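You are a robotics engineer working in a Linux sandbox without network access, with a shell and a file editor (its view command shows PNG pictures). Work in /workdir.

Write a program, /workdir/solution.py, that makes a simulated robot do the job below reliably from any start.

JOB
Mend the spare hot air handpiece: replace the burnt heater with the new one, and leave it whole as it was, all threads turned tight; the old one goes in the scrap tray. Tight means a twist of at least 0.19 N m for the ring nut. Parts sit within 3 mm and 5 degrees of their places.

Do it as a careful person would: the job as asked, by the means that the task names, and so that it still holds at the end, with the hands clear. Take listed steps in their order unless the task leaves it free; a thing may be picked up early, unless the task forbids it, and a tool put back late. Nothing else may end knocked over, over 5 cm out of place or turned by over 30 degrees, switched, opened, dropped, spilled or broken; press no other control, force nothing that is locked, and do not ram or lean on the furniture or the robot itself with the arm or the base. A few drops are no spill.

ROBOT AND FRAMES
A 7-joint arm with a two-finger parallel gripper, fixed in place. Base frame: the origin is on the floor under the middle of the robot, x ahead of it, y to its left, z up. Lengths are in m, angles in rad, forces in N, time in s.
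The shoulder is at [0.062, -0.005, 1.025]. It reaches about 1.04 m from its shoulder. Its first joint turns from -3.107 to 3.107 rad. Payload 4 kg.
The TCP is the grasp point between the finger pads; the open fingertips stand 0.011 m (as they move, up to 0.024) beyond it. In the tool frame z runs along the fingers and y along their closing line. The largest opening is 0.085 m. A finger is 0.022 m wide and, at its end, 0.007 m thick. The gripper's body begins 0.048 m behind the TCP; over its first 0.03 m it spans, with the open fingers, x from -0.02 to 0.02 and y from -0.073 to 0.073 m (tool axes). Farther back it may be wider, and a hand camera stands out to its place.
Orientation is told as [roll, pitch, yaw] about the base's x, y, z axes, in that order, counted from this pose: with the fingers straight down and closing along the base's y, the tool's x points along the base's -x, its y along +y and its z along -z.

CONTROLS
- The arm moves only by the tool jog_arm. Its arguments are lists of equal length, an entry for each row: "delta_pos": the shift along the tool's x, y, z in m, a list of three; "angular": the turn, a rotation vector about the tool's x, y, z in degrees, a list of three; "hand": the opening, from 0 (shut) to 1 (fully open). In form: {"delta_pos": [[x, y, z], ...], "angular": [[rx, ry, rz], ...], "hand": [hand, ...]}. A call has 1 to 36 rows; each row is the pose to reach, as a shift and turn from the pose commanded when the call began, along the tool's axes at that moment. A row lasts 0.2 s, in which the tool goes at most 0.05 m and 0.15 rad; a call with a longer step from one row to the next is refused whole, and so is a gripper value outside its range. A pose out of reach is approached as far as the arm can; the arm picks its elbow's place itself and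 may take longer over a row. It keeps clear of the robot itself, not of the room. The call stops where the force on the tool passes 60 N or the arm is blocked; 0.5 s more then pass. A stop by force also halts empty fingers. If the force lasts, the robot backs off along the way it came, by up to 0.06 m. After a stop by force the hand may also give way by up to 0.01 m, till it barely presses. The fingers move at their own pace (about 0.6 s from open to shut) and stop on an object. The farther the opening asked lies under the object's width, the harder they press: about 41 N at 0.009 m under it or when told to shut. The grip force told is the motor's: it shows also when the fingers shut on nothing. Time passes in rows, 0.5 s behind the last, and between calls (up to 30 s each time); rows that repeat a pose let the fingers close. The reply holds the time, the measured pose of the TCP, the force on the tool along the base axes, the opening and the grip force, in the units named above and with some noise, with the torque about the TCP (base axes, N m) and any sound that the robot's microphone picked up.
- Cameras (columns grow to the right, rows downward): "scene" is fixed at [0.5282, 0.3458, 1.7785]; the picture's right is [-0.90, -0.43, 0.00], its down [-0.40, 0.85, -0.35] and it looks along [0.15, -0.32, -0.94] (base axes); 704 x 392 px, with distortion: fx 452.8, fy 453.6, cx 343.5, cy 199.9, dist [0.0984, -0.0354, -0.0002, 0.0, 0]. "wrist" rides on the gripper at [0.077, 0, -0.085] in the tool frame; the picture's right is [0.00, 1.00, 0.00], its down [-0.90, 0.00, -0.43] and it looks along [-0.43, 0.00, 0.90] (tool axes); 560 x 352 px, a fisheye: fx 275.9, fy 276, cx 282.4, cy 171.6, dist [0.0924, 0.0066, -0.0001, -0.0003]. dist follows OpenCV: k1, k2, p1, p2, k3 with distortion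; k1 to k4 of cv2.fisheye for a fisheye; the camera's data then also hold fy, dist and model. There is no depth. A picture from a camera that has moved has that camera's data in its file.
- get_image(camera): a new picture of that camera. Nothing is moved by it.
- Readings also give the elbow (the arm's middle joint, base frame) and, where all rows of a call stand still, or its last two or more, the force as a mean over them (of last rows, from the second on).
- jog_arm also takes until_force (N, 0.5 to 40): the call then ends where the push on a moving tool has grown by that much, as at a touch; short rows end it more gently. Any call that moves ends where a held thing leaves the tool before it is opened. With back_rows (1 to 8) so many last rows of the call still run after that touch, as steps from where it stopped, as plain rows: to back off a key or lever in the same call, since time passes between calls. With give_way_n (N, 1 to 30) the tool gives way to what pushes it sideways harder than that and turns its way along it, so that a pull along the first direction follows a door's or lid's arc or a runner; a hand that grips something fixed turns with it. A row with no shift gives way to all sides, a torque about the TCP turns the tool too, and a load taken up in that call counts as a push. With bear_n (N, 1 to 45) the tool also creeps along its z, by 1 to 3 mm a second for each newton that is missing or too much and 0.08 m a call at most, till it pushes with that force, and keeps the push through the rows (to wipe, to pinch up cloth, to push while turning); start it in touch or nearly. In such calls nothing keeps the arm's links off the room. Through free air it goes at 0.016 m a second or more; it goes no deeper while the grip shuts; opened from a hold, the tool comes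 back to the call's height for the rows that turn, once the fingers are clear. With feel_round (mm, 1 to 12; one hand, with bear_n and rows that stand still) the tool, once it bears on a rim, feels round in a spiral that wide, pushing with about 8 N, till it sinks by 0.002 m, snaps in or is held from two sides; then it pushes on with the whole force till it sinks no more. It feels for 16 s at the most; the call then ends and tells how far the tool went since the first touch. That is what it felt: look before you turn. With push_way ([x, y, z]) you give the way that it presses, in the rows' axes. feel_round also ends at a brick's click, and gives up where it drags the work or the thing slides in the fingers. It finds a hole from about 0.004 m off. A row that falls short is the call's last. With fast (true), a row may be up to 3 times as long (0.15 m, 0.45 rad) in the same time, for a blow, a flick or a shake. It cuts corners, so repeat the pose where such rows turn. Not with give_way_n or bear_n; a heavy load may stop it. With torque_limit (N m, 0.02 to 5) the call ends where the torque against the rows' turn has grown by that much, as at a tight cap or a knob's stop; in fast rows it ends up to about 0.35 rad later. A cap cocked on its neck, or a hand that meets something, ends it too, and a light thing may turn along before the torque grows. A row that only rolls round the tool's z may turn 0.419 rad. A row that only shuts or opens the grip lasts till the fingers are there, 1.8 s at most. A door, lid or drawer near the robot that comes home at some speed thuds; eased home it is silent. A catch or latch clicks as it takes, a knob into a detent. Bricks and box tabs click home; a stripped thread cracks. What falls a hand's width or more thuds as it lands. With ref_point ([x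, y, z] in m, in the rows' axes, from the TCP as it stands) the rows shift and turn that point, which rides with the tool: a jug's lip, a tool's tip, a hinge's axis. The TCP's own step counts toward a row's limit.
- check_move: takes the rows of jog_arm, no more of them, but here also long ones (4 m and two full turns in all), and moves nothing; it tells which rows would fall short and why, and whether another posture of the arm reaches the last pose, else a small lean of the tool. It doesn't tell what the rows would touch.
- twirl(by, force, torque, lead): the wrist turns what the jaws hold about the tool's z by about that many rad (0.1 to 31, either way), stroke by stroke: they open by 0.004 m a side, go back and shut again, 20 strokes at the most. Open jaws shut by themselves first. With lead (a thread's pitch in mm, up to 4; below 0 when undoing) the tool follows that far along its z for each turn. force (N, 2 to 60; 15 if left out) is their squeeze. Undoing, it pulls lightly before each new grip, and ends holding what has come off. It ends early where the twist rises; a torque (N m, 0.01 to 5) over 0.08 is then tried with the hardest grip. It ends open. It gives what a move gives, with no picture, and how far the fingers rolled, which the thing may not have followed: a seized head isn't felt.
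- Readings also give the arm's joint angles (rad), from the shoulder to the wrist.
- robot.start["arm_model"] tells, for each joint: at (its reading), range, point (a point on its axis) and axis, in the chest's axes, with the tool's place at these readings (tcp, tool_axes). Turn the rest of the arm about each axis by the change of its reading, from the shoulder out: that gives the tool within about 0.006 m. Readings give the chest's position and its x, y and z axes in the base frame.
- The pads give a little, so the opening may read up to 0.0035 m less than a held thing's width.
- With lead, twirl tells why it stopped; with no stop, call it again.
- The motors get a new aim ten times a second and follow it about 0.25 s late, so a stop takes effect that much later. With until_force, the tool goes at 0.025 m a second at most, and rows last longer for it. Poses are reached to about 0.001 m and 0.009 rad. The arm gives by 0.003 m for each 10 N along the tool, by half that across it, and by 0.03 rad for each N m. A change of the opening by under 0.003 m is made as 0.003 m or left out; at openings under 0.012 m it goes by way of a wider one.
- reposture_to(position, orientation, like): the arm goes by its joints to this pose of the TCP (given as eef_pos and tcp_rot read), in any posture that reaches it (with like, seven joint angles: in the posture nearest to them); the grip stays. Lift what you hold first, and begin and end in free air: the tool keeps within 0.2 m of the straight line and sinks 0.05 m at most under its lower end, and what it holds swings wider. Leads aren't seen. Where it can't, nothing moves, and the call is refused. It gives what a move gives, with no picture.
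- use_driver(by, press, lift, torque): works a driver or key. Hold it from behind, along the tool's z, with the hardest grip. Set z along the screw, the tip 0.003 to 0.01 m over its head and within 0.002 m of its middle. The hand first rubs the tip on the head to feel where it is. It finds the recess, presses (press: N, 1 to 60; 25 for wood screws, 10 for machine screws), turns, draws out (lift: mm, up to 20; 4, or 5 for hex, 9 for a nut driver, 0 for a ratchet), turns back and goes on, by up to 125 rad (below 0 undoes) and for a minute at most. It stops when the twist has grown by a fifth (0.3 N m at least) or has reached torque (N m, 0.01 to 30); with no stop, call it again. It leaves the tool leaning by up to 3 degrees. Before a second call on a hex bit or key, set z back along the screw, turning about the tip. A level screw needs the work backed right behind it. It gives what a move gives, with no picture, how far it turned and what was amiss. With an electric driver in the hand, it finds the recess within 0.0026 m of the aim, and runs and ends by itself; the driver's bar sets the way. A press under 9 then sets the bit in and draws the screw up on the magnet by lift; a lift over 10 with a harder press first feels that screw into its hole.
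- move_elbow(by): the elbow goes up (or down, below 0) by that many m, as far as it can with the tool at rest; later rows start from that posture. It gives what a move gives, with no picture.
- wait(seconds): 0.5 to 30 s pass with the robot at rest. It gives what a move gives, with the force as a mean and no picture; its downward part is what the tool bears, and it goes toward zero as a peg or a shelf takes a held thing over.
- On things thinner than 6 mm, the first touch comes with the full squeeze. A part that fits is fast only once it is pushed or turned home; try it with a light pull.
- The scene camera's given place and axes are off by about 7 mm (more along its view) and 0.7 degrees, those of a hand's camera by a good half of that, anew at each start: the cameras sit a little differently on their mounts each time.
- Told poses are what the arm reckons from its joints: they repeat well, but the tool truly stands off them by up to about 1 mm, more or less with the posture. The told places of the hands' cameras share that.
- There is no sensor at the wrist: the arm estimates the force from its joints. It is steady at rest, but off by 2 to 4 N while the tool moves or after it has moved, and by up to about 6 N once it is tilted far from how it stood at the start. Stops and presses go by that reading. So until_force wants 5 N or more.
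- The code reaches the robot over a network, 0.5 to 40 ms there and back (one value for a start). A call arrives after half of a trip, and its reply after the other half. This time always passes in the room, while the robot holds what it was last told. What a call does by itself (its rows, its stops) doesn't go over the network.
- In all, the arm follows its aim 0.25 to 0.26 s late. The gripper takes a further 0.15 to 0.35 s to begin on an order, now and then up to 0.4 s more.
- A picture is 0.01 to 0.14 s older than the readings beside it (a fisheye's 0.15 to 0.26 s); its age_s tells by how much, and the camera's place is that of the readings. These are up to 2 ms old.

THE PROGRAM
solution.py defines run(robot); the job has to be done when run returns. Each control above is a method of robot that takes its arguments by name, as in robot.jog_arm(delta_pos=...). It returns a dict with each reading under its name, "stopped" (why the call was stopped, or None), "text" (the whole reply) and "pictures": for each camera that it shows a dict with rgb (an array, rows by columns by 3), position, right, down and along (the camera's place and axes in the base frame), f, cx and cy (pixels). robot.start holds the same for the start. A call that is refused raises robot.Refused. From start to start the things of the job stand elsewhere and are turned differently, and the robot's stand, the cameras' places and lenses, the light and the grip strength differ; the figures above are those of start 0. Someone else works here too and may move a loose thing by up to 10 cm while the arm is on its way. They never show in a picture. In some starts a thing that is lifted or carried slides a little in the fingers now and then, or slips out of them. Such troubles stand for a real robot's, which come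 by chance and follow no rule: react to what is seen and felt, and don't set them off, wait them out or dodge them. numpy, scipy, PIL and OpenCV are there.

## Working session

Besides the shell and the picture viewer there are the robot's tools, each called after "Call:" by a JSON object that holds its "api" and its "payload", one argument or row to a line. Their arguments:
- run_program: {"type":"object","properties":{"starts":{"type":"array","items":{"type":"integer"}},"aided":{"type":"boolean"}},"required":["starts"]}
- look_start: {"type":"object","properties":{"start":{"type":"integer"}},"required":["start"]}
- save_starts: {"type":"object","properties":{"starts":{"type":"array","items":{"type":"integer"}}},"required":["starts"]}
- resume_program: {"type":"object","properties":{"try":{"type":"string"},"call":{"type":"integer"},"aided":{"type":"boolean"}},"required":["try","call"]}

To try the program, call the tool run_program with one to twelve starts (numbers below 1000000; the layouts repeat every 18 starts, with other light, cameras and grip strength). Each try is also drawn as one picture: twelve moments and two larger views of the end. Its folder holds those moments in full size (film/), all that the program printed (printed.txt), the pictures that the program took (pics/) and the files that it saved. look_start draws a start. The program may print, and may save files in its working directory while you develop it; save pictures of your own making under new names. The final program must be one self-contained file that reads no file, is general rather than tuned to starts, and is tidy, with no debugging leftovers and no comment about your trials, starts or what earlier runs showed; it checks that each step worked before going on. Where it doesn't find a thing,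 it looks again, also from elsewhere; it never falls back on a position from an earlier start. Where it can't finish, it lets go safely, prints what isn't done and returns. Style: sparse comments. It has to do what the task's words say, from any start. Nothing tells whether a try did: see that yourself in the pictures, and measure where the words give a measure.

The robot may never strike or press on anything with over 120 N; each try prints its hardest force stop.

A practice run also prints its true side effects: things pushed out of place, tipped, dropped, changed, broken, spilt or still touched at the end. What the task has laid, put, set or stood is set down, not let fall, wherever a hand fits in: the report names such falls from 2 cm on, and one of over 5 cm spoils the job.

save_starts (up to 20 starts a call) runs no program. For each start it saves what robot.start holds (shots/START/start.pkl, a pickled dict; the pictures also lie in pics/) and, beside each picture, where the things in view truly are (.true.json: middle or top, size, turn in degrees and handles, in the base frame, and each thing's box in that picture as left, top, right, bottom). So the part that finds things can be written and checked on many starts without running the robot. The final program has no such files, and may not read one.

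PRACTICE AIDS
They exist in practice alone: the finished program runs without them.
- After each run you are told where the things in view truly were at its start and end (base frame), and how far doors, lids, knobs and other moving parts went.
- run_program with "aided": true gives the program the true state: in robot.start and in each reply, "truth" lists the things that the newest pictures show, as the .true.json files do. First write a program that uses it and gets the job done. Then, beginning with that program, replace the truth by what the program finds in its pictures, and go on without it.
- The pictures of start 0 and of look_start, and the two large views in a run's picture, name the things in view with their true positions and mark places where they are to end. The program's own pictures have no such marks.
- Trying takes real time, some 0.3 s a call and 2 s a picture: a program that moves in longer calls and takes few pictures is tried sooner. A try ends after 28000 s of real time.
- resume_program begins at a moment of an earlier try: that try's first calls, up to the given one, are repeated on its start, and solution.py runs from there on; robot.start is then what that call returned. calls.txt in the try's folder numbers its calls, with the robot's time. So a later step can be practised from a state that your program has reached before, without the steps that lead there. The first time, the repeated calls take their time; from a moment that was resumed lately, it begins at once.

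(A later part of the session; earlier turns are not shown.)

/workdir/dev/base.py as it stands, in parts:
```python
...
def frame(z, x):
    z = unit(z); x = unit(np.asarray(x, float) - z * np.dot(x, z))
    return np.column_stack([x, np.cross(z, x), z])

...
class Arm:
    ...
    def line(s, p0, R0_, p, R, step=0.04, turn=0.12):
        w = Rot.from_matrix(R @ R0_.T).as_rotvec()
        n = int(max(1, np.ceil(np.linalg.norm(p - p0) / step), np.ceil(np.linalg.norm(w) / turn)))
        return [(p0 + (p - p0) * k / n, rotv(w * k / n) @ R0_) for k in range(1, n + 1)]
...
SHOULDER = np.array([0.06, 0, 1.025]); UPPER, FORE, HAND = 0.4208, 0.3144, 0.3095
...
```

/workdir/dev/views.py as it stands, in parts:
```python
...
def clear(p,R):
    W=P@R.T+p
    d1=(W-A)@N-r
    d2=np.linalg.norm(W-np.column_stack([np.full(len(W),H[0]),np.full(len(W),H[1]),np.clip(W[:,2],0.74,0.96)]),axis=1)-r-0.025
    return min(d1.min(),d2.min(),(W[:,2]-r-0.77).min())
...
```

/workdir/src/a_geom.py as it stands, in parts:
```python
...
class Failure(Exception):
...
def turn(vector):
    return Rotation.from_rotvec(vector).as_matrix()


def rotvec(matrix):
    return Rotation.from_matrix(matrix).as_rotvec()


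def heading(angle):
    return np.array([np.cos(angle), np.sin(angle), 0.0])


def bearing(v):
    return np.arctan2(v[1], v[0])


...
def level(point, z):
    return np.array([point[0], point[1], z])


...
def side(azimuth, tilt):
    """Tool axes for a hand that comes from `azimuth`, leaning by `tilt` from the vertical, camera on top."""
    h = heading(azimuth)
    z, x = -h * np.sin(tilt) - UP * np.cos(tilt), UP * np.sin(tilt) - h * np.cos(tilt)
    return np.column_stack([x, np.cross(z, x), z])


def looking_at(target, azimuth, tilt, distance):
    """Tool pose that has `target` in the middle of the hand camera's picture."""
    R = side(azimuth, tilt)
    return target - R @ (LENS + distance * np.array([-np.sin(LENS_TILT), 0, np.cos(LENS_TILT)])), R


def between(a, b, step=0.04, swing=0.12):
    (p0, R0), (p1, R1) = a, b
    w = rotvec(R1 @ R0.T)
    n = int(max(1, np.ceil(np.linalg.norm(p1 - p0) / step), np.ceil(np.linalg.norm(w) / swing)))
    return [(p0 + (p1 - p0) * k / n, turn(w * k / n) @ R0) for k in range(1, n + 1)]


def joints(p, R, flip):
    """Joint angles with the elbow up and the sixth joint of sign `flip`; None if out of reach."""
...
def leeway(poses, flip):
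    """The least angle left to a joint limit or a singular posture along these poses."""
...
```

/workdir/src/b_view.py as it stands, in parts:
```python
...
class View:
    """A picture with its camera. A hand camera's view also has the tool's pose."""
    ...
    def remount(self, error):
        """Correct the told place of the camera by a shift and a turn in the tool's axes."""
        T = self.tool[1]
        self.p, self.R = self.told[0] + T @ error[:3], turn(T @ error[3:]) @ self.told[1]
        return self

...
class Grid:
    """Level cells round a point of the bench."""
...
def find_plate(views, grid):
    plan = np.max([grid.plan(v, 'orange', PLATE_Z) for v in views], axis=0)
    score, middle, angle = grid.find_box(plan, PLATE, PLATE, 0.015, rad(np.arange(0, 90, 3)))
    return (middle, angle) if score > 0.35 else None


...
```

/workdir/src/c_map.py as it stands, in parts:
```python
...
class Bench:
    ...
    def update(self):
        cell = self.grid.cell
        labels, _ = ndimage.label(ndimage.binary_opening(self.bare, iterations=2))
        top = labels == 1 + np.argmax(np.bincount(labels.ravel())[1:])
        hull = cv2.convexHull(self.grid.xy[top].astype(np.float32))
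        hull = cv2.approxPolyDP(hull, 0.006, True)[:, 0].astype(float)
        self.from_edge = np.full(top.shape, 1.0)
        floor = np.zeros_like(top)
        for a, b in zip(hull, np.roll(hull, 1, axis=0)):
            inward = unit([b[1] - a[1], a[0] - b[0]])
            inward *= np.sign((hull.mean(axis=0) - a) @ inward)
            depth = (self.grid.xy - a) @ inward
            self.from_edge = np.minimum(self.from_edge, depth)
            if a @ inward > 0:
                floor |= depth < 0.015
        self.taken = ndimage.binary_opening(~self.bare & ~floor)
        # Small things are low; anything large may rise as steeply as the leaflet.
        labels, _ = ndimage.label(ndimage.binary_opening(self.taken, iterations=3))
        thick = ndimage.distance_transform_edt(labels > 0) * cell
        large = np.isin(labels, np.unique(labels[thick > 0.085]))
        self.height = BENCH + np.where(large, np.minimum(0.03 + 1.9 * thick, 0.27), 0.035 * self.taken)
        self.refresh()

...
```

View /workdir/tmp/a.png

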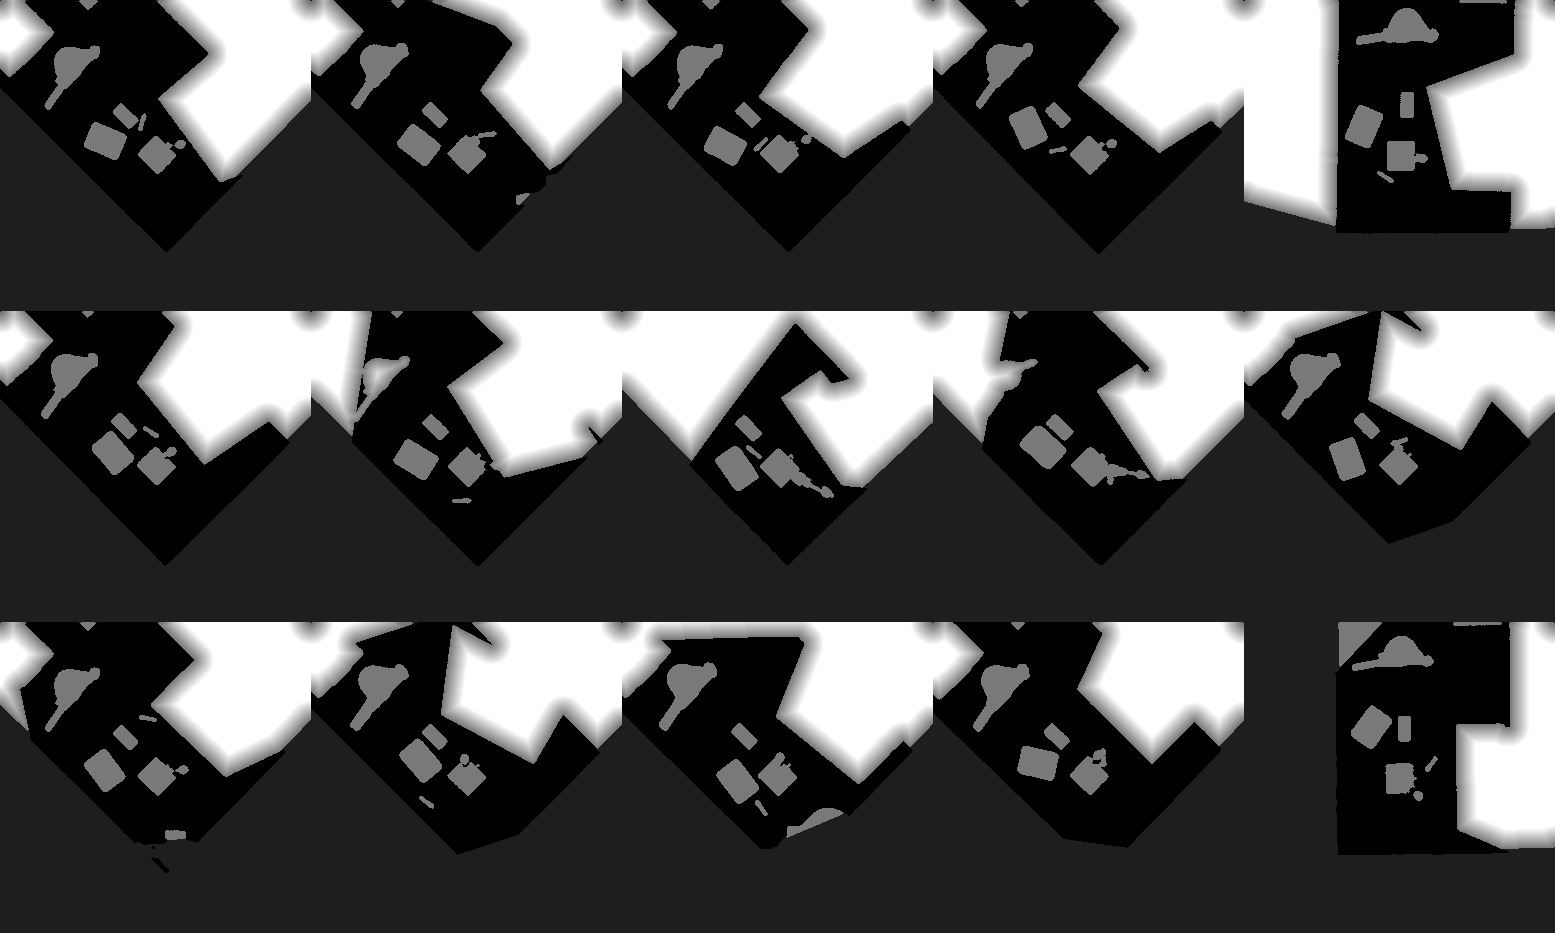

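```bash
cd /workdir; sed -i 's/if a @ inward > 0:/if a @ inward > -0.3:/' src/c_map.py
cat > src/d_arm.py <<'EOF'


# ---------------------------------------------------------------- the arm

class Slipped(Exception):
    pass


class Arm:
    """Moves to poses in the base frame. `p` and `R` are the commanded pose, `pos` and `rot` the measured one."""

    def __init__(self, robot):
        self.robot, self.reply = robot, robot.start
        self.opening = FULL_OPEN
        self.holding = False
        self.sounds = []
        self.mount = np.zeros(6)
        self.sync()

    pos = property(lambda self: np.array(self.reply['eef_pos'], float))
    rot = property(lambda self: Rotation.from_euler('xyz', self.reply['tcp_rot']).as_matrix() @ TOOL_DOWN)
    width = property(lambda self: self.reply['grip_width'])
    flip = property(lambda self: 1 if self.reply['joint angles'][5] > 0 else -1)
    pose = property(lambda self: (self.p, self.R))

    def sync(self):
        self.p, self.R = self.pos, self.rot

    def note(self, reply):
        self.reply = reply
        self.sounds += [line for line in reply['text'].split('\n') if line.startswith('heard')]
        LOG(self)
        if reply['stopped']:
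            self.sync()
        return reply['stopped']

    def rows(self, poses, **options):
        """Run the poses as rows; gives why they were stopped, or None."""
        for k in range(0, len(poses), 36):
            part = poses[k:k + 36]
            stopped = self.note(self.robot.jog_arm(
                delta_pos=[(self.R.T @ (p - self.p)).tolist() for p, _ in part],
                angular=[np.degrees(rotvec(self.R.T @ R)).tolist() for _, R in part],
                hand=[float(np.clip(self.opening / FULL_OPEN, 0, 1))] * len(part), **options))
            if stopped:
                return stopped
            self.p, self.R = part[-1]
            if np.linalg.norm(self.pos - self.p) > 0.025 or np.linalg.norm(rotvec(self.rot @ self.R.T)) > 0.07:
                self.sync()
                return 'the arm fell short'
        return None

    def follow(self, poses):
        stopped = self.rows(poses)
        if stopped:
            raise Failure(f'a move was cut short: {stopped}')

    def move(self, p, R=None, step=0.04):
        self.follow(between(self.pose, (p, self.R if R is None else R), step))

    def shift(self, by, step=0.04):
        self.move(self.p + by, step=step)

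    def touch(self, p, force=5, step=0.005):
        """Go towards `p` until something is met; tells whether it was."""
        return bool(self.rows(between(self.pose, (p, self.R), step), until_force=force))

    def swing(self, p, R, flip):
        """Go by the joints to a pose in the posture `flip`."""
        angles = Rotation.from_matrix(R @ TOOL_DOWN).as_euler('xyz')
        stopped = self.note(self.robot.reposture_to(position=p.tolist(), orientation=angles.tolist(),
                                                    like=joints(p, R, flip).tolist()))
        if stopped:
            raise Failure(f'a move was cut short: {stopped}')
        self.p, self.R = p, R

    def settle(self, p, R, point=np.zeros(3), within=0.0002):
        """Bring `point`, given in the tool's axes, to `p`, by the measured pose."""
        self.move(p - R @ point, R)
        for _ in range(4):
            error = p - self.pos - self.rot @ point
            twist = rotvec(R @ self.rot.T)
            if np.abs(error[:2]).max() < within and abs(error[2]) < 3 * within and np.linalg.norm(twist) < 0.007:
                break
            if np.linalg.norm(twist) < 0.007:
                twist = np.zeros(3)
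            self.move(self.p + error - np.cross(twist, R @ point), turn(twist) @ self.R)

    def fingers(self, opening):
        self.opening = opening
        self.follow([self.pose])

    def look(self, camera='wrist', name=None):
        reply = self.robot.get_image(camera=camera)
        picture = reply['pictures'][camera]
        SAVE(self, reply, picture, name)
        return View(picture) if camera == 'scene' else View(picture, (self.pos, self.rot)).remount(self.mount)
EOF
cat > dev/dbg.py <<'EOF'


import pickle
TRUTH = {}
NPIC = [0]
def LOG(arm):
    r = arm.reply
    for x in r['text'].split('\n'):
        k = x.split(':')[0]
        if k not in ('clock', 'eef_pos', 'tcp_rot', 'force', 'moment', 'grip_width', 'grip_force', 'joint angles', 'elbow', 'chest position', 'chest axes', 'mean force') and not x.startswith('joints allow') and 'as much as was asked' not in x:
            print('   !!', r['clock'], x[:200], r['eef_pos'], r['grip_width'])
def SAVE(arm, reply, picture, name):
    TRUTH.clear(); TRUTH.update({t['name']: t for t in reply.get('truth') or []})
    NPIC[0] += 1
    pickle.dump({'pic': picture, 'pos': arm.pos, 'rot': arm.rot, 'truth': dict(TRUTH), 'mount': arm.mount, 'width': arm.width, 'clock': arm.reply['clock']}, open(f'{NPIC[0]:02d}_{name}.pkl', 'wb'))
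EOF
cat > dev/e3.py <<'EOF'

def run(robot):
    a = Arm(robot)
    v = View(robot.start['pictures']['scene'])
    H, yaw = find_plate([v], Grid([0.5, 0], 0.75, 0.005))
    az = bearing(H - SHOULDER); out, left = heading(az), heading(az + np.pi / 2)
    p, R = looking_at(H + 0.09 * left + 0.06 * out, az + np.pi, rad(25), 0.42)
    print(leeway([(p, R)], 1)); a.swing(p, R, 1); a.look(name='v0')
    p, R = looking_at(H - 0.05 * left - 0.06 * out, az + rad(100), rad(10), 0.40)
    print(leeway(between(a.pose, (p, R)), 1)); a.move(p, R); a.look(name='v1')
    p, R = looking_at(level(H, 0.84), az + rad(125), rad(65), 0.24)
    q = level(p, 1.08)
    print(leeway([(q, R), (p, R)], -1)); a.swing(q, R, -1); a.move(p); a.look(name='v2')
    p, R = looking_at(level(H, 0.84), az + rad(125), rad(70), 0.17)
    print(leeway([(p, R)], -1)); a.move(p, R); a.look(name='v3')
    a.move(level(p, 1.06))
    p, R = looking_at(level(H, 0.84), az + rad(225), rad(60), 0.2)
    print(leeway(between(a.pose, (level(p, 1.06), R)), -1), leeway([(p, R)], -1))
EOF
cat > dev/k2.py <<'EOF'
exec(''.join(open(f'src/{n}.py').read() for n in ('a_geom',)))
for r in (0.565,0.595,0.7):
    H=np.array([r,0,0.84])
    for th,d in ((65,0.24),(65,0.17),(55,0.2),(80,0.17)):
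        print(r,th,d,[ (al,round(leeway([looking_at(H,rad(al),rad(th),d)],-1),2)) for al in range(90,250,15)])
    for z,th in ((0.849,65),(0.849,60),(0.919,80),(1.03,80),(0.885,80)):
        print(r,'z',z,th,[ (al,round(leeway([(level(H,z),side(rad(al),rad(th)))],-1),2)) for al in range(75,220,15)])
EOF
python3 dev/k2.py | sed 's/np.float64//g; s/[()]//g'
```

```text
0.565 65 0.24 [90, 0.19, 105, 0.45, 120, 0.66, 135, 0.35, 150, 0.03, 165, -0.28, 180, -0.48, 195, -0.28, 210, 0.03, 225, 0.35, 240, 0.66]
0.565 65 0.17 [90, 0.34, 105, 0.57, 120, 0.65, 135, 0.35, 150, 0.07, 165, -0.17, 180, -0.29, 195, -0.17, 210, 0.07, 225, 0.35, 240, 0.65]
0.565 55 0.2 [90, 0.4, 105, 0.64, 120, 0.65, 135, 0.36, 150, 0.1, 165, -0.11, 180, -0.21, 195, -0.11, 210, 0.1, 225, 0.36, 240, 0.65]
0.565 80 0.17 [90, 0.14, 105, 0.37, 120, 0.54, 135, 0.41, 150, 0.12, 165, -0.12, 180, -0.56, 195, -0.12, 210, 0.12, 225, 0.41, 240, 0.54]
0.565 z 0.849 65 [75, 0.24, 90, 0.46, 105, 0.67, 120, 0.62, 135, 0.38, 150, 0.16, 165, -0.0, 180, -0.07, 195, -0.0, 210, 0.16]
0.565 z 0.849 60 [75, 0.31, 90, 0.53, 105, 0.74, 120, 0.62, 135, 0.38, 150, 0.18, 165, 0.02, 180, -0.04, 195, 0.02, 210, 0.18]
0.565 z 0.919 80 [75, -0.01, 90, 0.22, 105, 0.41, 120, 0.56, 135, 0.37, 150, 0.13, 165, -0.06, 180, -0.14, 195, -0.06, 210, 0.13]
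0.565 z 1.03 80 [75, -0.11, 90, 0.12, 105, 0.33, 120, 0.51, 135, 0.37, 150, 0.13, 165, -0.06, 180, -0.13, 195, -0.06, 210, 0.13]
0.565 z 0.885 80 [75, 0.01, 90, 0.24, 105, 0.43, 120, 0.57, 135, 0.39, 150, 0.15, 165, -0.03, 180, -0.1, 195, -0.03, 210, 0.15]
0.595 65 0.24 [90, 0.15, 105, 0.43, 120, 0.66, 135, 0.42, 150, 0.09, 165, -0.19, 180, -0.35, 195, -0.19, 210, 0.09, 225, 0.42, 240, 0.66]
0.595 65 0.17 [90, 0.3, 105, 0.55, 120, 0.73, 135, 0.42, 150, 0.14, 165, -0.09, 180, -0.19, 195, -0.09, 210, 0.14, 225, 0.42, 240, 0.73]
0.595 55 0.2 [90, 0.37, 105, 0.62, 120, 0.73, 135, 0.44, 150, 0.18, 165, -0.03, 180, -0.11, 195, -0.03, 210, 0.18, 225, 0.44, 240, 0.73]
0.595 80 0.17 [90, 0.11, 105, 0.35, 120, 0.53, 135, 0.48, 150, 0.19, 165, -0.05, 180, -0.34, 195, -0.05, 210, 0.19, 225, 0.48, 240, 0.53]
0.595 z 0.849 65 [75, 0.18, 90, 0.43, 105, 0.65, 120, 0.71, 135, 0.46, 150, 0.25, 165, 0.09, 180, 0.03, 195, 0.09, 210, 0.25]
0.595 z 0.849 60 [75, 0.25, 90, 0.5, 105, 0.72, 120, 0.71, 135, 0.47, 150, 0.26, 165, 0.11, 180, 0.06, 195, 0.11, 210, 0.26]
0.595 z 0.919 80 [75, -0.06, 90, 0.19, 105, 0.4, 120, 0.56, 135, 0.45, 150, 0.21, 165, 0.03, 180, -0.04, 195, 0.03, 210, 0.21]
0.595 z 1.03 80 [75, -0.14, 90, 0.11, 105, 0.33, 120, 0.52, 135, 0.45, 150, 0.21, 165, 0.03, 180, -0.04, 195, 0.03, 210, 0.21]
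0.595 z 0.885 80 [75, -0.04, 90, 0.21, 105, 0.42, 120, 0.57, 135, 0.47, 150, 0.23, 165, 0.06, 180, -0.01, 195, 0.06, 210, 0.23]
0.7 65 0.24 [90, -1.0, 105, 0.36, 120, 0.66, 135, 0.69, 150, 0.36, 165, 0.11, 180, 0.01, 195, 0.11, 210, 0.36, 225, 0.69, 240, 0.66]
0.7 65 0.17 [90, -0.0, 105, 0.48, 120, 0.74, 135, 0.72, 150, 0.43, 165, 0.23, 180, 0.15, 195, 0.23, 210, 0.43, 225, 0.72, 240, 0.74]
0.7 55 0.2 [90, 0.1, 105, 0.53, 120, 0.82, 135, 0.69, 150, 0.47, 165, 0.29, 180, 0.22, 195, 0.29, 210, 0.47, 225, 0.69, 240, 0.82]
0.7 80 0.17 [90, -1.0, 105, 0.3, 120, 0.53, 135, 0.64, 150, 0.45, 165, 0.23, 180, 0.14, 195, 0.23, 210, 0.45, 225, 0.64, 240, 0.53]
0.7 z 0.849 65 [75, -1.0, 90, 0.27, 105, 0.58, 120, 0.82, 135, 0.77, 150, 0.57, 165, 0.42, 180, 0.36, 195, 0.42, 210, 0.57]
0.7 z 0.849 60 [75, -1.0, 90, 0.33, 105, 0.63, 120, 0.87, 135, 0.68, 150, 0.59, 165, 0.45, 180, 0.39, 195, 0.45, 210, 0.59]
0.7 z 0.919 80 [75, -1.0, 90, 0.09, 105, 0.38, 120, 0.59, 135, 0.72, 150, 0.52, 165, 0.35, 180, 0.29, 195, 0.35, 210, 0.52]
0.7 z 1.03 80 [75, -1.0, 90, 0.04, 105, 0.33, 120, 0.57, 135, 0.76, 150, 0.52, 165, 0.35, 180, 0.29, 195, 0.35, 210, 0.52]
0.7 z 0.885 80 [75, -1.0, 90, 0.1, 105, 0.39, 120, 0.59, 135, 0.7, 150, 0.54, 165, 0.37, 180, 0.31, 195, 0.37, 210, 0.54]
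```

```bash
cd /workdir && ls -la . src dev runs | head -100 && cat src/a_geom.py src/b_view.py
```

```text
.:
total 48
drwxr-xr-x  9 agent agent 4096 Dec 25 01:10 .
drwxr-xr-x 22 root  root  4096 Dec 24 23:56 ..
drwxr-xr-x  2 agent agent 4096 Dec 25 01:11 dev
drwxr-xr-x  2 agent agent 4096 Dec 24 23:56 pics
drwxr-xr-x 15 agent agent 4096 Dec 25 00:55 runs
drwxr-xr-x 38 agent agent 4096 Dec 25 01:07 shots
-rw-r--r--  1 agent agent 9434 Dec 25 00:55 solution.py
drwxr-xr-x  2 agent agent 4096 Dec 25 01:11 src
drwxr-xr-x  3 agent agent 4096 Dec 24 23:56 start0
drwxr-xr-x  2 agent agent 4096 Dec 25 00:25 tmp

dev:
total 64
drwxr-xr-x 2 agent agent 4096 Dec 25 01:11 .
drwxr-xr-x 9 agent agent 4096 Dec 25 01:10 ..
-rw-r--r-- 1 agent agent 8544 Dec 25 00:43 base.py
-rw-r--r-- 1 agent agent 1357 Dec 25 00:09 card.py
-rw-r--r-- 1 agent agent 1039 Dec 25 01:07 col.py
-rw-r--r-- 1 agent agent  791 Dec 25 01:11 dbg.py
-rw-r--r-- 1 agent agent 1686 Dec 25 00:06 e1.py
-rw-r--r-- 1 agent agent  890 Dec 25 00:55 e2.py
-rw-r--r-- 1 agent agent 1019 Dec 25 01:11 e3.py
-rw-r--r-- 1 agent agent  500 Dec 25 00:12 k1.py
-rw-r--r-- 1 agent agent  478 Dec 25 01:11 k2.py
-rw-r--r-- 1 agent agent  642 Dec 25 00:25 mont.py
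-rw-r--r-- 1 agent agent 1011 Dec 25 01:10 t_scene.py
-rw-r--r-- 1 agent agent 1986 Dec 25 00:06 views.py

runs:
total 60
drwxr-xr-x 15 agent agent 4096 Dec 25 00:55 .
drwxr-xr-x  9 agent agent 4096 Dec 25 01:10 ..
drwxr-xr-x  3 agent agent 4096 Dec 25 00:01 002_start1
drwxr-xr-x  4 agent agent 4096 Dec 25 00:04 003_start0
drwxr-xr-x  4 agent agent 4096 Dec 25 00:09 004_start0
drwxr-xr-x  4 agent agent 4096 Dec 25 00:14 005_start2
drwxr-xr-x  4 agent agent 4096 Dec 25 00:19 006_start2
drwxr-xr-x  4 agent agent 4096 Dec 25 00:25 007_start2
drwxr-xr-x  4 agent agent 4096 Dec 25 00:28 008_start2
drwxr-xr-x  4 agent agent 4096 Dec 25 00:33 009_start2
drwxr-xr-x  4 agent agent 4096 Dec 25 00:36 010_start2
drwxr-xr-x  4 agent agent 4096 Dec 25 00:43 011_start2
drwxr-xr-x  4 agent agent 4096 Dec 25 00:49 012_start2
drwxr-xr-x  4 agent agent 4096 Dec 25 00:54 013_start2
drwxr-xr-x  4 agent agent 4096 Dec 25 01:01 014_start2

src:
total 32
drwxr-xr-x 2 agent agent 4096 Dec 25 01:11 .
drwxr-xr-x 9 agent agent 4096 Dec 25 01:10 ..
-rw-r--r-- 1 agent agent 3583 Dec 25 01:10 a_geom.py
-rw-r--r-- 1 agent agent 6823 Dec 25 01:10 b_view.py
-rw-r--r-- 1 agent agent 4318 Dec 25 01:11 c_map.py
-rw-r--r-- 1 agent agent 3990 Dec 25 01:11 d_arm.py
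"""Replace the heater of the hot air handpiece.

The ring nut is undone from the side. The barrel is lifted off with the parts that ride on it, then the sleeve
with its air guide; both stand on the bench while the heaters are swapped, and go back in the reverse order.
"""
import cv2
import numpy as np
from scipy import ndimage
from scipy.optimize import least_squares
from scipy.spatial.transform import Rotation

rad = np.radians
UP = np.array([0.0, 0.0, 1.0])
BENCH = 0.74
FULL_OPEN = 0.085

# Heights on the handpiece.
NUT_Z, BARREL_Z, SLEEVE_Z, PIN_Z, SOCKET_Z = 0.849, 0.845, 0.858, 0.846, 0.855
HEATER_TOP, GUIDE_TOP, NOZZLE_TOP = 0.914, 0.930, 0.970
PITCH = 0.002

SHOULDER = np.array([0.06, 0.0, 1.025])
UPPER_ARM, FOREARM, HAND = 0.4208, 0.3144, 0.3095
TOOL_DOWN = np.diag([-1.0, 1.0, -1.0])
LENS = np.array([0.077, 0.0, -0.085])
LENS_TILT = rad(25.5)


class Failure(Exception):
    pass


def unit(v):
    return np.asarray(v, float) / np.linalg.norm(v)


def turn(vector):
    return Rotation.from_rotvec(vector).as_matrix()


def rotvec(matrix):
    return Rotation.from_matrix(matrix).as_rotvec()


def heading(angle):
    return np.array([np.cos(angle), np.sin(angle), 0.0])


def bearing(v):
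    return np.arctan2(v[1], v[0])


def wrap(angle):
    return (angle + np.pi) % (2 * np.pi) - np.pi


def level(point, z):
    return np.array([point[0], point[1], z])


def apart(a, b):
    return float(np.hypot(a[0] - b[0], a[1] - b[1]))


def side(azimuth, tilt):
    """Tool axes for a hand that comes from `azimuth`, leaning by `tilt` from the vertical, camera on top."""
    h = heading(azimuth)
    z, x = -h * np.sin(tilt) - UP * np.cos(tilt), UP * np.sin(tilt) - h * np.cos(tilt)
    return np.column_stack([x, np.cross(z, x), z])


def looking_at(target, azimuth, tilt, distance):
    """Tool pose that has `target` in the middle of the hand camera's picture."""
    R = side(azimuth, tilt)
    return target - R @ (LENS + distance * np.array([-np.sin(LENS_TILT), 0, np.cos(LENS_TILT)])), R


def between(a, b, step=0.04, swing=0.12):
    (p0, R0), (p1, R1) = a, b
    w = rotvec(R1 @ R0.T)
    n = int(max(1, np.ceil(np.linalg.norm(p1 - p0) / step), np.ceil(np.linalg.norm(w) / swing)))
    return [(p0 + (p1 - p0) * k / n, turn(w * k / n) @ R0) for k in range(1, n + 1)]


def joints(p, R, flip):
    """Joint angles with the elbow up and the sixth joint of sign `flip`; None if out of reach."""
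    w = p - HAND * R[:, 2] - SHOULDER
    c = (w @ w - UPPER_ARM ** 2 - FOREARM ** 2) / (2 * UPPER_ARM * FOREARM)
    if abs(c) > 1:
        return None
    q1, q4 = bearing(w), np.arccos(c)
    q2 = np.arctan2(np.hypot(w[0], w[1]), w[2]) - np.arctan2(FOREARM * np.sin(q4), UPPER_ARM + FOREARM * c)
    c1, s1, c2, s2 = np.cos(q1), np.sin(q1), np.cos(q2 + q4), np.sin(q2 + q4)
    M = np.array([[c1 * c2, s1 * c2, -s2], [-s1, c1, 0], [c1 * s2, s1 * s2, c2]]) @ R * [-1, -1, 1]
    return np.array([q1, q2, 0, q4, -np.arctan2(flip * M[1, 2], flip * M[0, 2]),
                     flip * np.arccos(np.clip(M[2, 2], -1, 1)), -np.arctan2(flip * M[2, 1], -flip * M[2, 0])])


def leeway(poses, flip):
    """The least angle left to a joint limit or a singular posture along these poses."""
    least, before = 1.0, None
    for p, R in poses:
        q = joints(p, R, flip)
        if q is None or (before is not None and np.abs(q - before).max() > 2):
            return -1.0
        least = min(least, 2.15 - q[1], q[3] - 0.3, 2.51 - q[3], 2.95 - abs(q[4]), 2.0 - abs(q[5]),
                    abs(q[5]) - 0.25, 2.9 - abs(q[6]))
        before = q
    return least


# ---------------------------------------------------------------- pictures

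class View:
    """A picture with its camera. A hand camera's view also has the tool's pose."""

    def __init__(self, picture, tool=None):
        self.rgb, self.tool = picture['rgb'], tool
        u, _, vt = np.linalg.svd(np.column_stack([picture['right'], picture['down'], picture['along']]))
        self.told = np.array(picture['position'], float), u @ vt
        self.p, self.R = self.told
        self.focal = np.array([picture['f'], picture['fy']])
        self.middle = np.array([picture['cx'], picture['cy']])
        self.dist, self.fisheye = np.array(picture['dist'], float), picture['model'] == 'fisheye'
        self.soft = cv2.GaussianBlur(self.rgb.astype(np.float32), (0, 0), 0.7)
        log = np.log(self.soft + 8)
        tint = np.dstack([log[..., 1] - log[..., 0], log[..., 1] - log[..., 2], log.mean(axis=2)])
        green = tint[(tint[..., 0] > 0.05) & (tint[..., 0] < 0.35) & (tint[..., 1] > 0.04) & (tint[..., 2] > 4)]
        if len(green) > 500:
            green = green[green[:, 0] > np.percentile(green[:, 0], 90) - 0.06]
            self.tint = tint - np.median(green, axis=0).astype(np.float32)
        else:
            self.tint = tint - np.float32([0.17, 0.17, 5.0])

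    def remount(self, error):
        """Correct the told place of the camera by a shift and a turn in the tool's axes."""
        T = self.tool[1]
        self.p, self.R = self.told[0] + T @ error[:3], turn(T @ error[3:]) @ self.told[1]
        return self

    def project(self, points):
        Q = (points - self.p) @ self.R
        d, r = self.dist, np.hypot(Q[..., 0], Q[..., 1]) + 1e-12
        if self.fisheye:
            t = np.arctan2(r, Q[..., 2])
            s = np.minimum(t * t, 2)
            bent = t * (1 + s * (d[0] + s * (d[1] + s * (d[2] + s * d[3]))))
        else:
            t = r / np.maximum(Q[..., 2], 1e-3)
            s = np.minimum(t * t, 1.2)
            bent = t * (1 + s * (d[0] + s * (d[1] + s * d[4])))
        return Q[..., :2] * (bent / r)[..., None] * self.focal + self.middle

    def inside(self, uv, border=2):
        h, w = self.rgb.shape[:2]
        return (uv[..., 0] > border) & (uv[..., 0] < w - 1 - border) & (uv[..., 1] > border) & (uv[..., 1] < h - 1 - border)

    def colour(self, name):
        """How well each pixel has the named colour, 0 to 1. Tints are counted from the bench's."""
        a, b, light = self.tint[..., 0], self.tint[..., 1], self.tint[..., 2]
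        over = {
            'bench': lambda: [(0.08 - abs(a)) / 0.02, (0.11 - abs(b)) / 0.03, (light + 1.1) / 0.2],
            'orange': lambda: [(-0.42 - a) / 0.1, (-0.62 * a - b) / 0.1],
            'yellow': lambda: [(b - 0.36) / 0.1, (a + 0.47) / 0.05, (light + 0.9) / 0.2],
            'white': lambda: [(-0.07 - a) / 0.03, (a + 0.3) / 0.05, (0.14 - b) / 0.05, (b + 0.16) / 0.04,
                              (light + 0.12) / 0.25],
            'gold': lambda: [(b - 0.22) / 0.15, (-0.14 - a) / 0.08],
            'blue': lambda: [(-0.36 - b) / 0.1, (a - 0.03) / 0.08],
            'pink': lambda: [(-0.24 - a) / 0.05, (-0.04 - b) / 0.05, (light + 0.3) / 0.2],
            'tan': lambda: [(-0.17 - a) / 0.05, (a + 0.42) / 0.05, (b - 0.08) / 0.06, (0.5 - b) / 0.08],
        }[name]()
        return np.clip(0.5 + 0.5 * np.min(over, axis=0), 0, 1).astype(np.float32)


def sample(image, uv):
    """The image's values at pixel places of any shape; 0 outside it."""
    flat = uv.reshape(-1, 2).astype(np.float32)
    rows = np.resize(flat, (-(-len(flat) // 1024), 1024, 2))
    values = cv2.remap(image, rows, None, cv2.INTER_LINEAR).reshape((-1,) + image.shape[2:])
    return values[:len(flat)].reshape(uv.shape[:-1] + image.shape[2:])


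class Grid:
    """Level cells round a point of the bench."""

    def __init__(self, middle, half, cell):
        self.cell, self.n = cell, 2 * int(half / cell) + 1
        self.corner = np.asarray(middle[:2], float) - cell * (self.n // 2)
        self.xy = self.corner + cell * np.stack(np.mgrid[:self.n, :self.n], axis=-1)

    def points(self, z):
        return np.dstack([self.xy, np.full((self.n, self.n), z)])

    def index(self, points):
        ij = np.clip(np.rint((np.asarray(points)[..., :2] - self.corner) / self.cell).astype(int), 0, self.n - 1)
        return ij[..., 0], ij[..., 1]

    def plan(self, view, colour, z):
        return sample(view.colour(colour), view.project(self.points(z)))

    def box(self, length, width, angle, half):
        n = int(half / self.cell)
        x, y = np.mgrid[-n:n + 1, -n:n + 1] * self.cell
        u, v = x * np.cos(angle) + y * np.sin(angle), y * np.cos(angle) - x * np.sin(angle)
        return np.clip(0.5 + np.minimum(length / 2 - abs(u), width / 2 - abs(v)) / self.cell, 0, 1).astype(np.float32)

    def find_box(self, plan, length, width, rim, angles):
        """Score, middle and angle of the rectangle that is best filled and best clear round about."""
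        best, half = (-1.0, None, 0.0), np.hypot(length, width) / 2 + 1.5 * rim
        for angle in angles:
            inner = self.box(length, width, angle, half)
            band = self.box(length + 2 * rim, width + 2 * rim, angle, half) - inner
            score = cv2.filter2D(plan, -1, inner / inner.sum() - band / band.sum(), borderType=cv2.BORDER_CONSTANT)
            at = np.unravel_index(np.argmax(score), score.shape)
            if score[at] > best[0]:
                best = (float(score[at]), level(self.xy[at], BENCH), angle)
        return best


PLATE, PLATE_Z = 0.11, 0.75
TRAY = (0.14, 0.10)


def find_plate(views, grid):
    plan = np.max([grid.plan(v, 'orange', PLATE_Z) for v in views], axis=0)
    score, middle, angle = grid.find_box(plan, PLATE, PLATE, 0.015, rad(np.arange(0, 90, 3)))
    return (middle, angle) if score > 0.35 else None


def find_tray(views, grid):
    plan = np.max([grid.plan(v, 'yellow', BENCH + 0.022) for v in views], axis=0)
    score, middle, angle = grid.find_box(plan, *TRAY, 0.015, rad(np.arange(0, 180, 4)))
    return (middle, angle) if score > 0.5 else None


def spot_heater(view, grid, allowed):
    """Score, middle and direction (either way round) of the white rod that shows best."""
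    plan = grid.plan(view, 'white', BENCH + 0.009)
    best = (-1.0, None, 0.0)
    for angle in rad(np.arange(0, 180, 10)):
        inner = grid.box(0.056, 0.013, angle, 0.055)
        band = grid.box(0.09, 0.04, angle, 0.055) - grid.box(0.072, 0.024, angle, 0.055)
        score = cv2.filter2D(plan, -1, inner / inner.sum() - 2 * band / band.sum(), borderType=cv2.BORDER_CONSTANT)
        score[~allowed] = -1
        at = np.unravel_index(np.argmax(score), score.shape)
        if score[at] > best[0]:
            best = (float(score[at]), level(grid.xy[at], BENCH + 0.009), angle)
    return best
```

```bash
cd /workdir && cat src/c_map.py src/d_arm.py dev/dbg.py dev/e3.py dev/mont.py
```

```text
# ---------------------------------------------------------------- room to move

def tool_points(opening):
    """Points on the outside of the fingers, and of the rest of the hand and wrist, in the tool's axes."""
    y, tip = opening / 2, finger_tip(opening)
    fingers = [(x, s * (y + t), z) for s in (-1, 1) for x in (-0.011, 0, 0.011)
               for z, thick in ((tip, 0.007), (tip - 0.012, 0.008), (tip - 0.025, 0.012), (tip - 0.04, 0.02))
               for t in (0, thick)]
    wide = min(0.073, y + 0.04)
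    body = [(x, s, z) for x in (-0.02, 0.02) for s in np.linspace(-wide, wide, 7) for z in (-0.05, -0.065, -0.08)]
    body += [(0.047 * np.cos(a), 0.047 * np.sin(a), z)
             for a in rad(np.arange(0, 360, 36)) for z in np.arange(-0.10, -0.37, -0.026)]
    body += [(x, s, z) for x in (0.055, 0.078, 0.1) for s in (-0.022, 0, 0.022) for z in (-0.075, -0.115)]
    body += [(0.085, s, z) for s in (-0.047, 0, 0.047) for z in (-0.145, -0.19)]
    return np.array(fingers), np.array(body)


def finger_tip(opening):
    """How far the fingertips stand beyond the TCP."""
    return 0.024 - 0.013 * (opening / FULL_OPEN) ** 2.5


class Bench:
    """Heights over the bench, made from where the pictures show its bare top."""

    def __init__(self, middle):
        self.grid = Grid(middle, 0.62, 0.004)
        self.bare = np.zeros((self.grid.n,) * 2, bool)
        self.plate = np.zeros_like(self.bare)
        self.posts = {}

    def add(self, view):
        self.bare |= self.grid.plan(view, 'bench', BENCH) > 0.7
        self.plate |= self.grid.plan(view, 'orange', PLATE_Z) > 0.7

    def update(self):
        cell = self.grid.cell
        labels, _ = ndimage.label(ndimage.binary_opening(self.bare, iterations=2))
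        top = labels == 1 + np.argmax(np.bincount(labels.ravel())[1:])
        hull = cv2.convexHull(self.grid.xy[top].astype(np.float32))
        hull = cv2.approxPolyDP(hull, 0.006, True)[:, 0].astype(float)
        self.from_edge = np.full(top.shape, 1.0)
        floor = np.zeros_like(top)
        for a, b in zip(hull, np.roll(hull, 1, axis=0)):
            inward = unit([b[1] - a[1], a[0] - b[0]])
            inward *= np.sign((hull.mean(axis=0) - a) @ inward)
            depth = (self.grid.xy - a) @ inward
            self.from_edge = np.minimum(self.from_edge, depth)
            if a @ inward > -0.3:
                floor |= depth < 0.015
        self.taken = ndimage.binary_opening(~self.bare & ~floor)
        # Small things are low; anything large may rise as steeply as the leaflet.
        labels, _ = ndimage.label(ndimage.binary_opening(self.taken, iterations=3))
        thick = ndimage.distance_transform_edt(labels > 0) * cell
        large = np.isin(labels, np.unique(labels[thick > 0.085]))
        self.height = BENCH + np.where(large, np.minimum(0.03 + 1.9 * thick, 0.27), 0.035 * self.taken)
        self.refresh()

    def post(self, name, at=None, radius=0.0, top=0.0):
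        """Note, or with no place forget, an upright thing."""
        self.posts.pop(name, None)
        if at is not None:
            self.posts[name] = (np.array(at[:2]), radius, top)
        self.refresh()

    def refresh(self):
        height = self.height.copy()
        for at, radius, top in self.posts.values():
            near = np.linalg.norm(self.grid.xy - at, axis=-1) < radius
            height[near] = np.maximum(height[near], top)
        self.fine = height
        self.coarse = ndimage.grey_dilation(height, footprint=np.hypot(*np.mgrid[-3:4, -3:4]) <= 3)

    def room(self):
        """Each cell's distance from the nearest thing."""
        return ndimage.distance_transform_edt(self.fine < BENCH + 0.001) * self.grid.cell

    def clearance(self, poses, opening, fingers=True, load=None):
        """The least height of the hand, and of the points `load` that it carries, over what is under it."""
        tips, body = tool_points(opening)
        if load is not None:
            body = np.vstack([body, load])
        least = 1.0
        for p, R in poses:
            P = body @ R.T + p
            least = min(least, (P[:, 2] - self.coarse[self.grid.index(P)]).min() - 0.006)
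            if fingers:
                P = tips @ R.T + p
                least = min(least, (P[:, 2] - self.fine[self.grid.index(P)]).min())
        return least


# ---------------------------------------------------------------- the arm

class Slipped(Exception):
    pass


class Arm:
    """Moves to poses in the base frame. `p` and `R` are the commanded pose, `pos` and `rot` the measured one."""

    def __init__(self, robot):
        self.robot, self.reply = robot, robot.start
        self.opening = FULL_OPEN
        self.holding = False
        self.sounds = []
        self.mount = np.zeros(6)
        self.sync()

    pos = property(lambda self: np.array(self.reply['eef_pos'], float))
    rot = property(lambda self: Rotation.from_euler('xyz', self.reply['tcp_rot']).as_matrix() @ TOOL_DOWN)
    width = property(lambda self: self.reply['grip_width'])
    flip = property(lambda self: 1 if self.reply['joint angles'][5] > 0 else -1)
    pose = property(lambda self: (self.p, self.R))

    def sync(self):
        self.p, self.R = self.pos, self.rot

    def note(self, reply):
        self.reply = reply
        self.sounds += [line for line in reply['text'].split('\n') if line.startswith('heard')]
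        LOG(self)
        if reply['stopped']:
            self.sync()
        return reply['stopped']

    def rows(self, poses, **options):
        """Run the poses as rows; gives why they were stopped, or None."""
        for k in range(0, len(poses), 36):
            part = poses[k:k + 36]
            stopped = self.note(self.robot.jog_arm(
                delta_pos=[(self.R.T @ (p - self.p)).tolist() for p, _ in part],
                angular=[np.degrees(rotvec(self.R.T @ R)).tolist() for _, R in part],
                hand=[float(np.clip(self.opening / FULL_OPEN, 0, 1))] * len(part), **options))
            if stopped:
                return stopped
            self.p, self.R = part[-1]
            if np.linalg.norm(self.pos - self.p) > 0.025 or np.linalg.norm(rotvec(self.rot @ self.R.T)) > 0.07:
                self.sync()
                return 'the arm fell short'
        return None

    def follow(self, poses):
        stopped = self.rows(poses)
        if stopped:
            raise Failure(f'a move was cut short: {stopped}')

    def move(self, p, R=None, step=0.04):
        self.follow(between(self.pose, (p, self.R if R is None else R), step))

    def shift(self, by, step=0.04):
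        self.move(self.p + by, step=step)

    def touch(self, p, force=5, step=0.005):
        """Go towards `p` until something is met; tells whether it was."""
        return bool(self.rows(between(self.pose, (p, self.R), step), until_force=force))

    def swing(self, p, R, flip):
        """Go by the joints to a pose in the posture `flip`."""
        angles = Rotation.from_matrix(R @ TOOL_DOWN).as_euler('xyz')
        stopped = self.note(self.robot.reposture_to(position=p.tolist(), orientation=angles.tolist(),
                                                    like=joints(p, R, flip).tolist()))
        if stopped:
            raise Failure(f'a move was cut short: {stopped}')
        self.p, self.R = p, R

    def settle(self, p, R, point=np.zeros(3), within=0.0002):
        """Bring `point`, given in the tool's axes, to `p`, by the measured pose."""
        self.move(p - R @ point, R)
        for _ in range(4):
            error = p - self.pos - self.rot @ point
            twist = rotvec(R @ self.rot.T)
            if np.abs(error[:2]).max() < within and abs(error[2]) < 3 * within and np.linalg.norm(twist) < 0.007:
                break
            if np.linalg.norm(twist) < 0.007:
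                twist = np.zeros(3)
            self.move(self.p + error - np.cross(twist, R @ point), turn(twist) @ self.R)

    def fingers(self, opening):
        self.opening = opening
        self.follow([self.pose])

    def look(self, camera='wrist', name=None):
        reply = self.robot.get_image(camera=camera)
        picture = reply['pictures'][camera]
        SAVE(self, reply, picture, name)
        return View(picture) if camera == 'scene' else View(picture, (self.pos, self.rot)).remount(self.mount)


import pickle
TRUTH = {}
NPIC = [0]
def LOG(arm):
    r = arm.reply
    for x in r['text'].split('\n'):
        k = x.split(':')[0]
        if k not in ('clock', 'eef_pos', 'tcp_rot', 'force', 'moment', 'grip_width', 'grip_force', 'joint angles', 'elbow', 'chest position', 'chest axes', 'mean force') and not x.startswith('joints allow') and 'as much as was asked' not in x:
            print('   !!', r['clock'], x[:200], r['eef_pos'], r['grip_width'])
def SAVE(arm, reply, picture, name):
    TRUTH.clear(); TRUTH.update({t['name']: t for t in reply.get('truth') or []})
    NPIC[0] += 1
    pickle.dump({'pic': picture, 'pos': arm.pos, 'rot': arm.rot, 'truth': dict(TRUTH), 'mount': arm.mount, 'width': arm.width, 'clock': arm.reply['clock']}, open(f'{NPIC[0]:02d}_{name}.pkl', 'wb'))

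def run(robot):
    a = Arm(robot)
    v = View(robot.start['pictures']['scene'])
    H, yaw = find_plate([v], Grid([0.5, 0], 0.75, 0.005))
    az = bearing(H - SHOULDER); out, left = heading(az), heading(az + np.pi / 2)
    p, R = looking_at(H + 0.09 * left + 0.06 * out, az + np.pi, rad(25), 0.42)
    print(leeway([(p, R)], 1)); a.swing(p, R, 1); a.look(name='v0')
    p, R = looking_at(H - 0.05 * left - 0.06 * out, az + rad(100), rad(10), 0.40)
    print(leeway(between(a.pose, (p, R)), 1)); a.move(p, R); a.look(name='v1')
    p, R = looking_at(level(H, 0.84), az + rad(125), rad(65), 0.24)
    q = level(p, 1.08)
    print(leeway([(q, R), (p, R)], -1)); a.swing(q, R, -1); a.move(p); a.look(name='v2')
    p, R = looking_at(level(H, 0.84), az + rad(125), rad(70), 0.17)
    print(leeway([(p, R)], -1)); a.move(p, R); a.look(name='v3')
    a.move(level(p, 1.06))
    p, R = looking_at(level(H, 0.84), az + rad(225), rad(60), 0.2)
    print(leeway(between(a.pose, (level(p, 1.06), R)), -1), leeway([(p, R)], -1))
import sys,pickle,numpy as np,cv2
from PIL import Image
# usage: mont.py out run scale cols names...
out,run,sc,cols=sys.argv[1],sys.argv[2],float(sys.argv[3]),int(sys.argv[4])
ims=[]
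for n in sys.argv[5:]:
    im=np.array(Image.open(f'{run}/{n}').convert('RGB')) if n.endswith('.png') else pickle.load(open(f'{run}/{n}.pkl','rb'))['pic']['rgb']
    im=cv2.resize(im,(int(560*sc),int(352*sc)),interpolation=cv2.INTER_CUBIC); cv2.putText(im,n[-22:],(4,14),0,0.5,(255,0,0),1); ims.append(im)
while len(ims)%cols: ims.append(ims[0]*0)
Image.fromarray(np.vstack([np.hstack(ims[i:i+cols]) for i in range(0,len(ims),cols)])).save(f'tmp/{out}.png')
```

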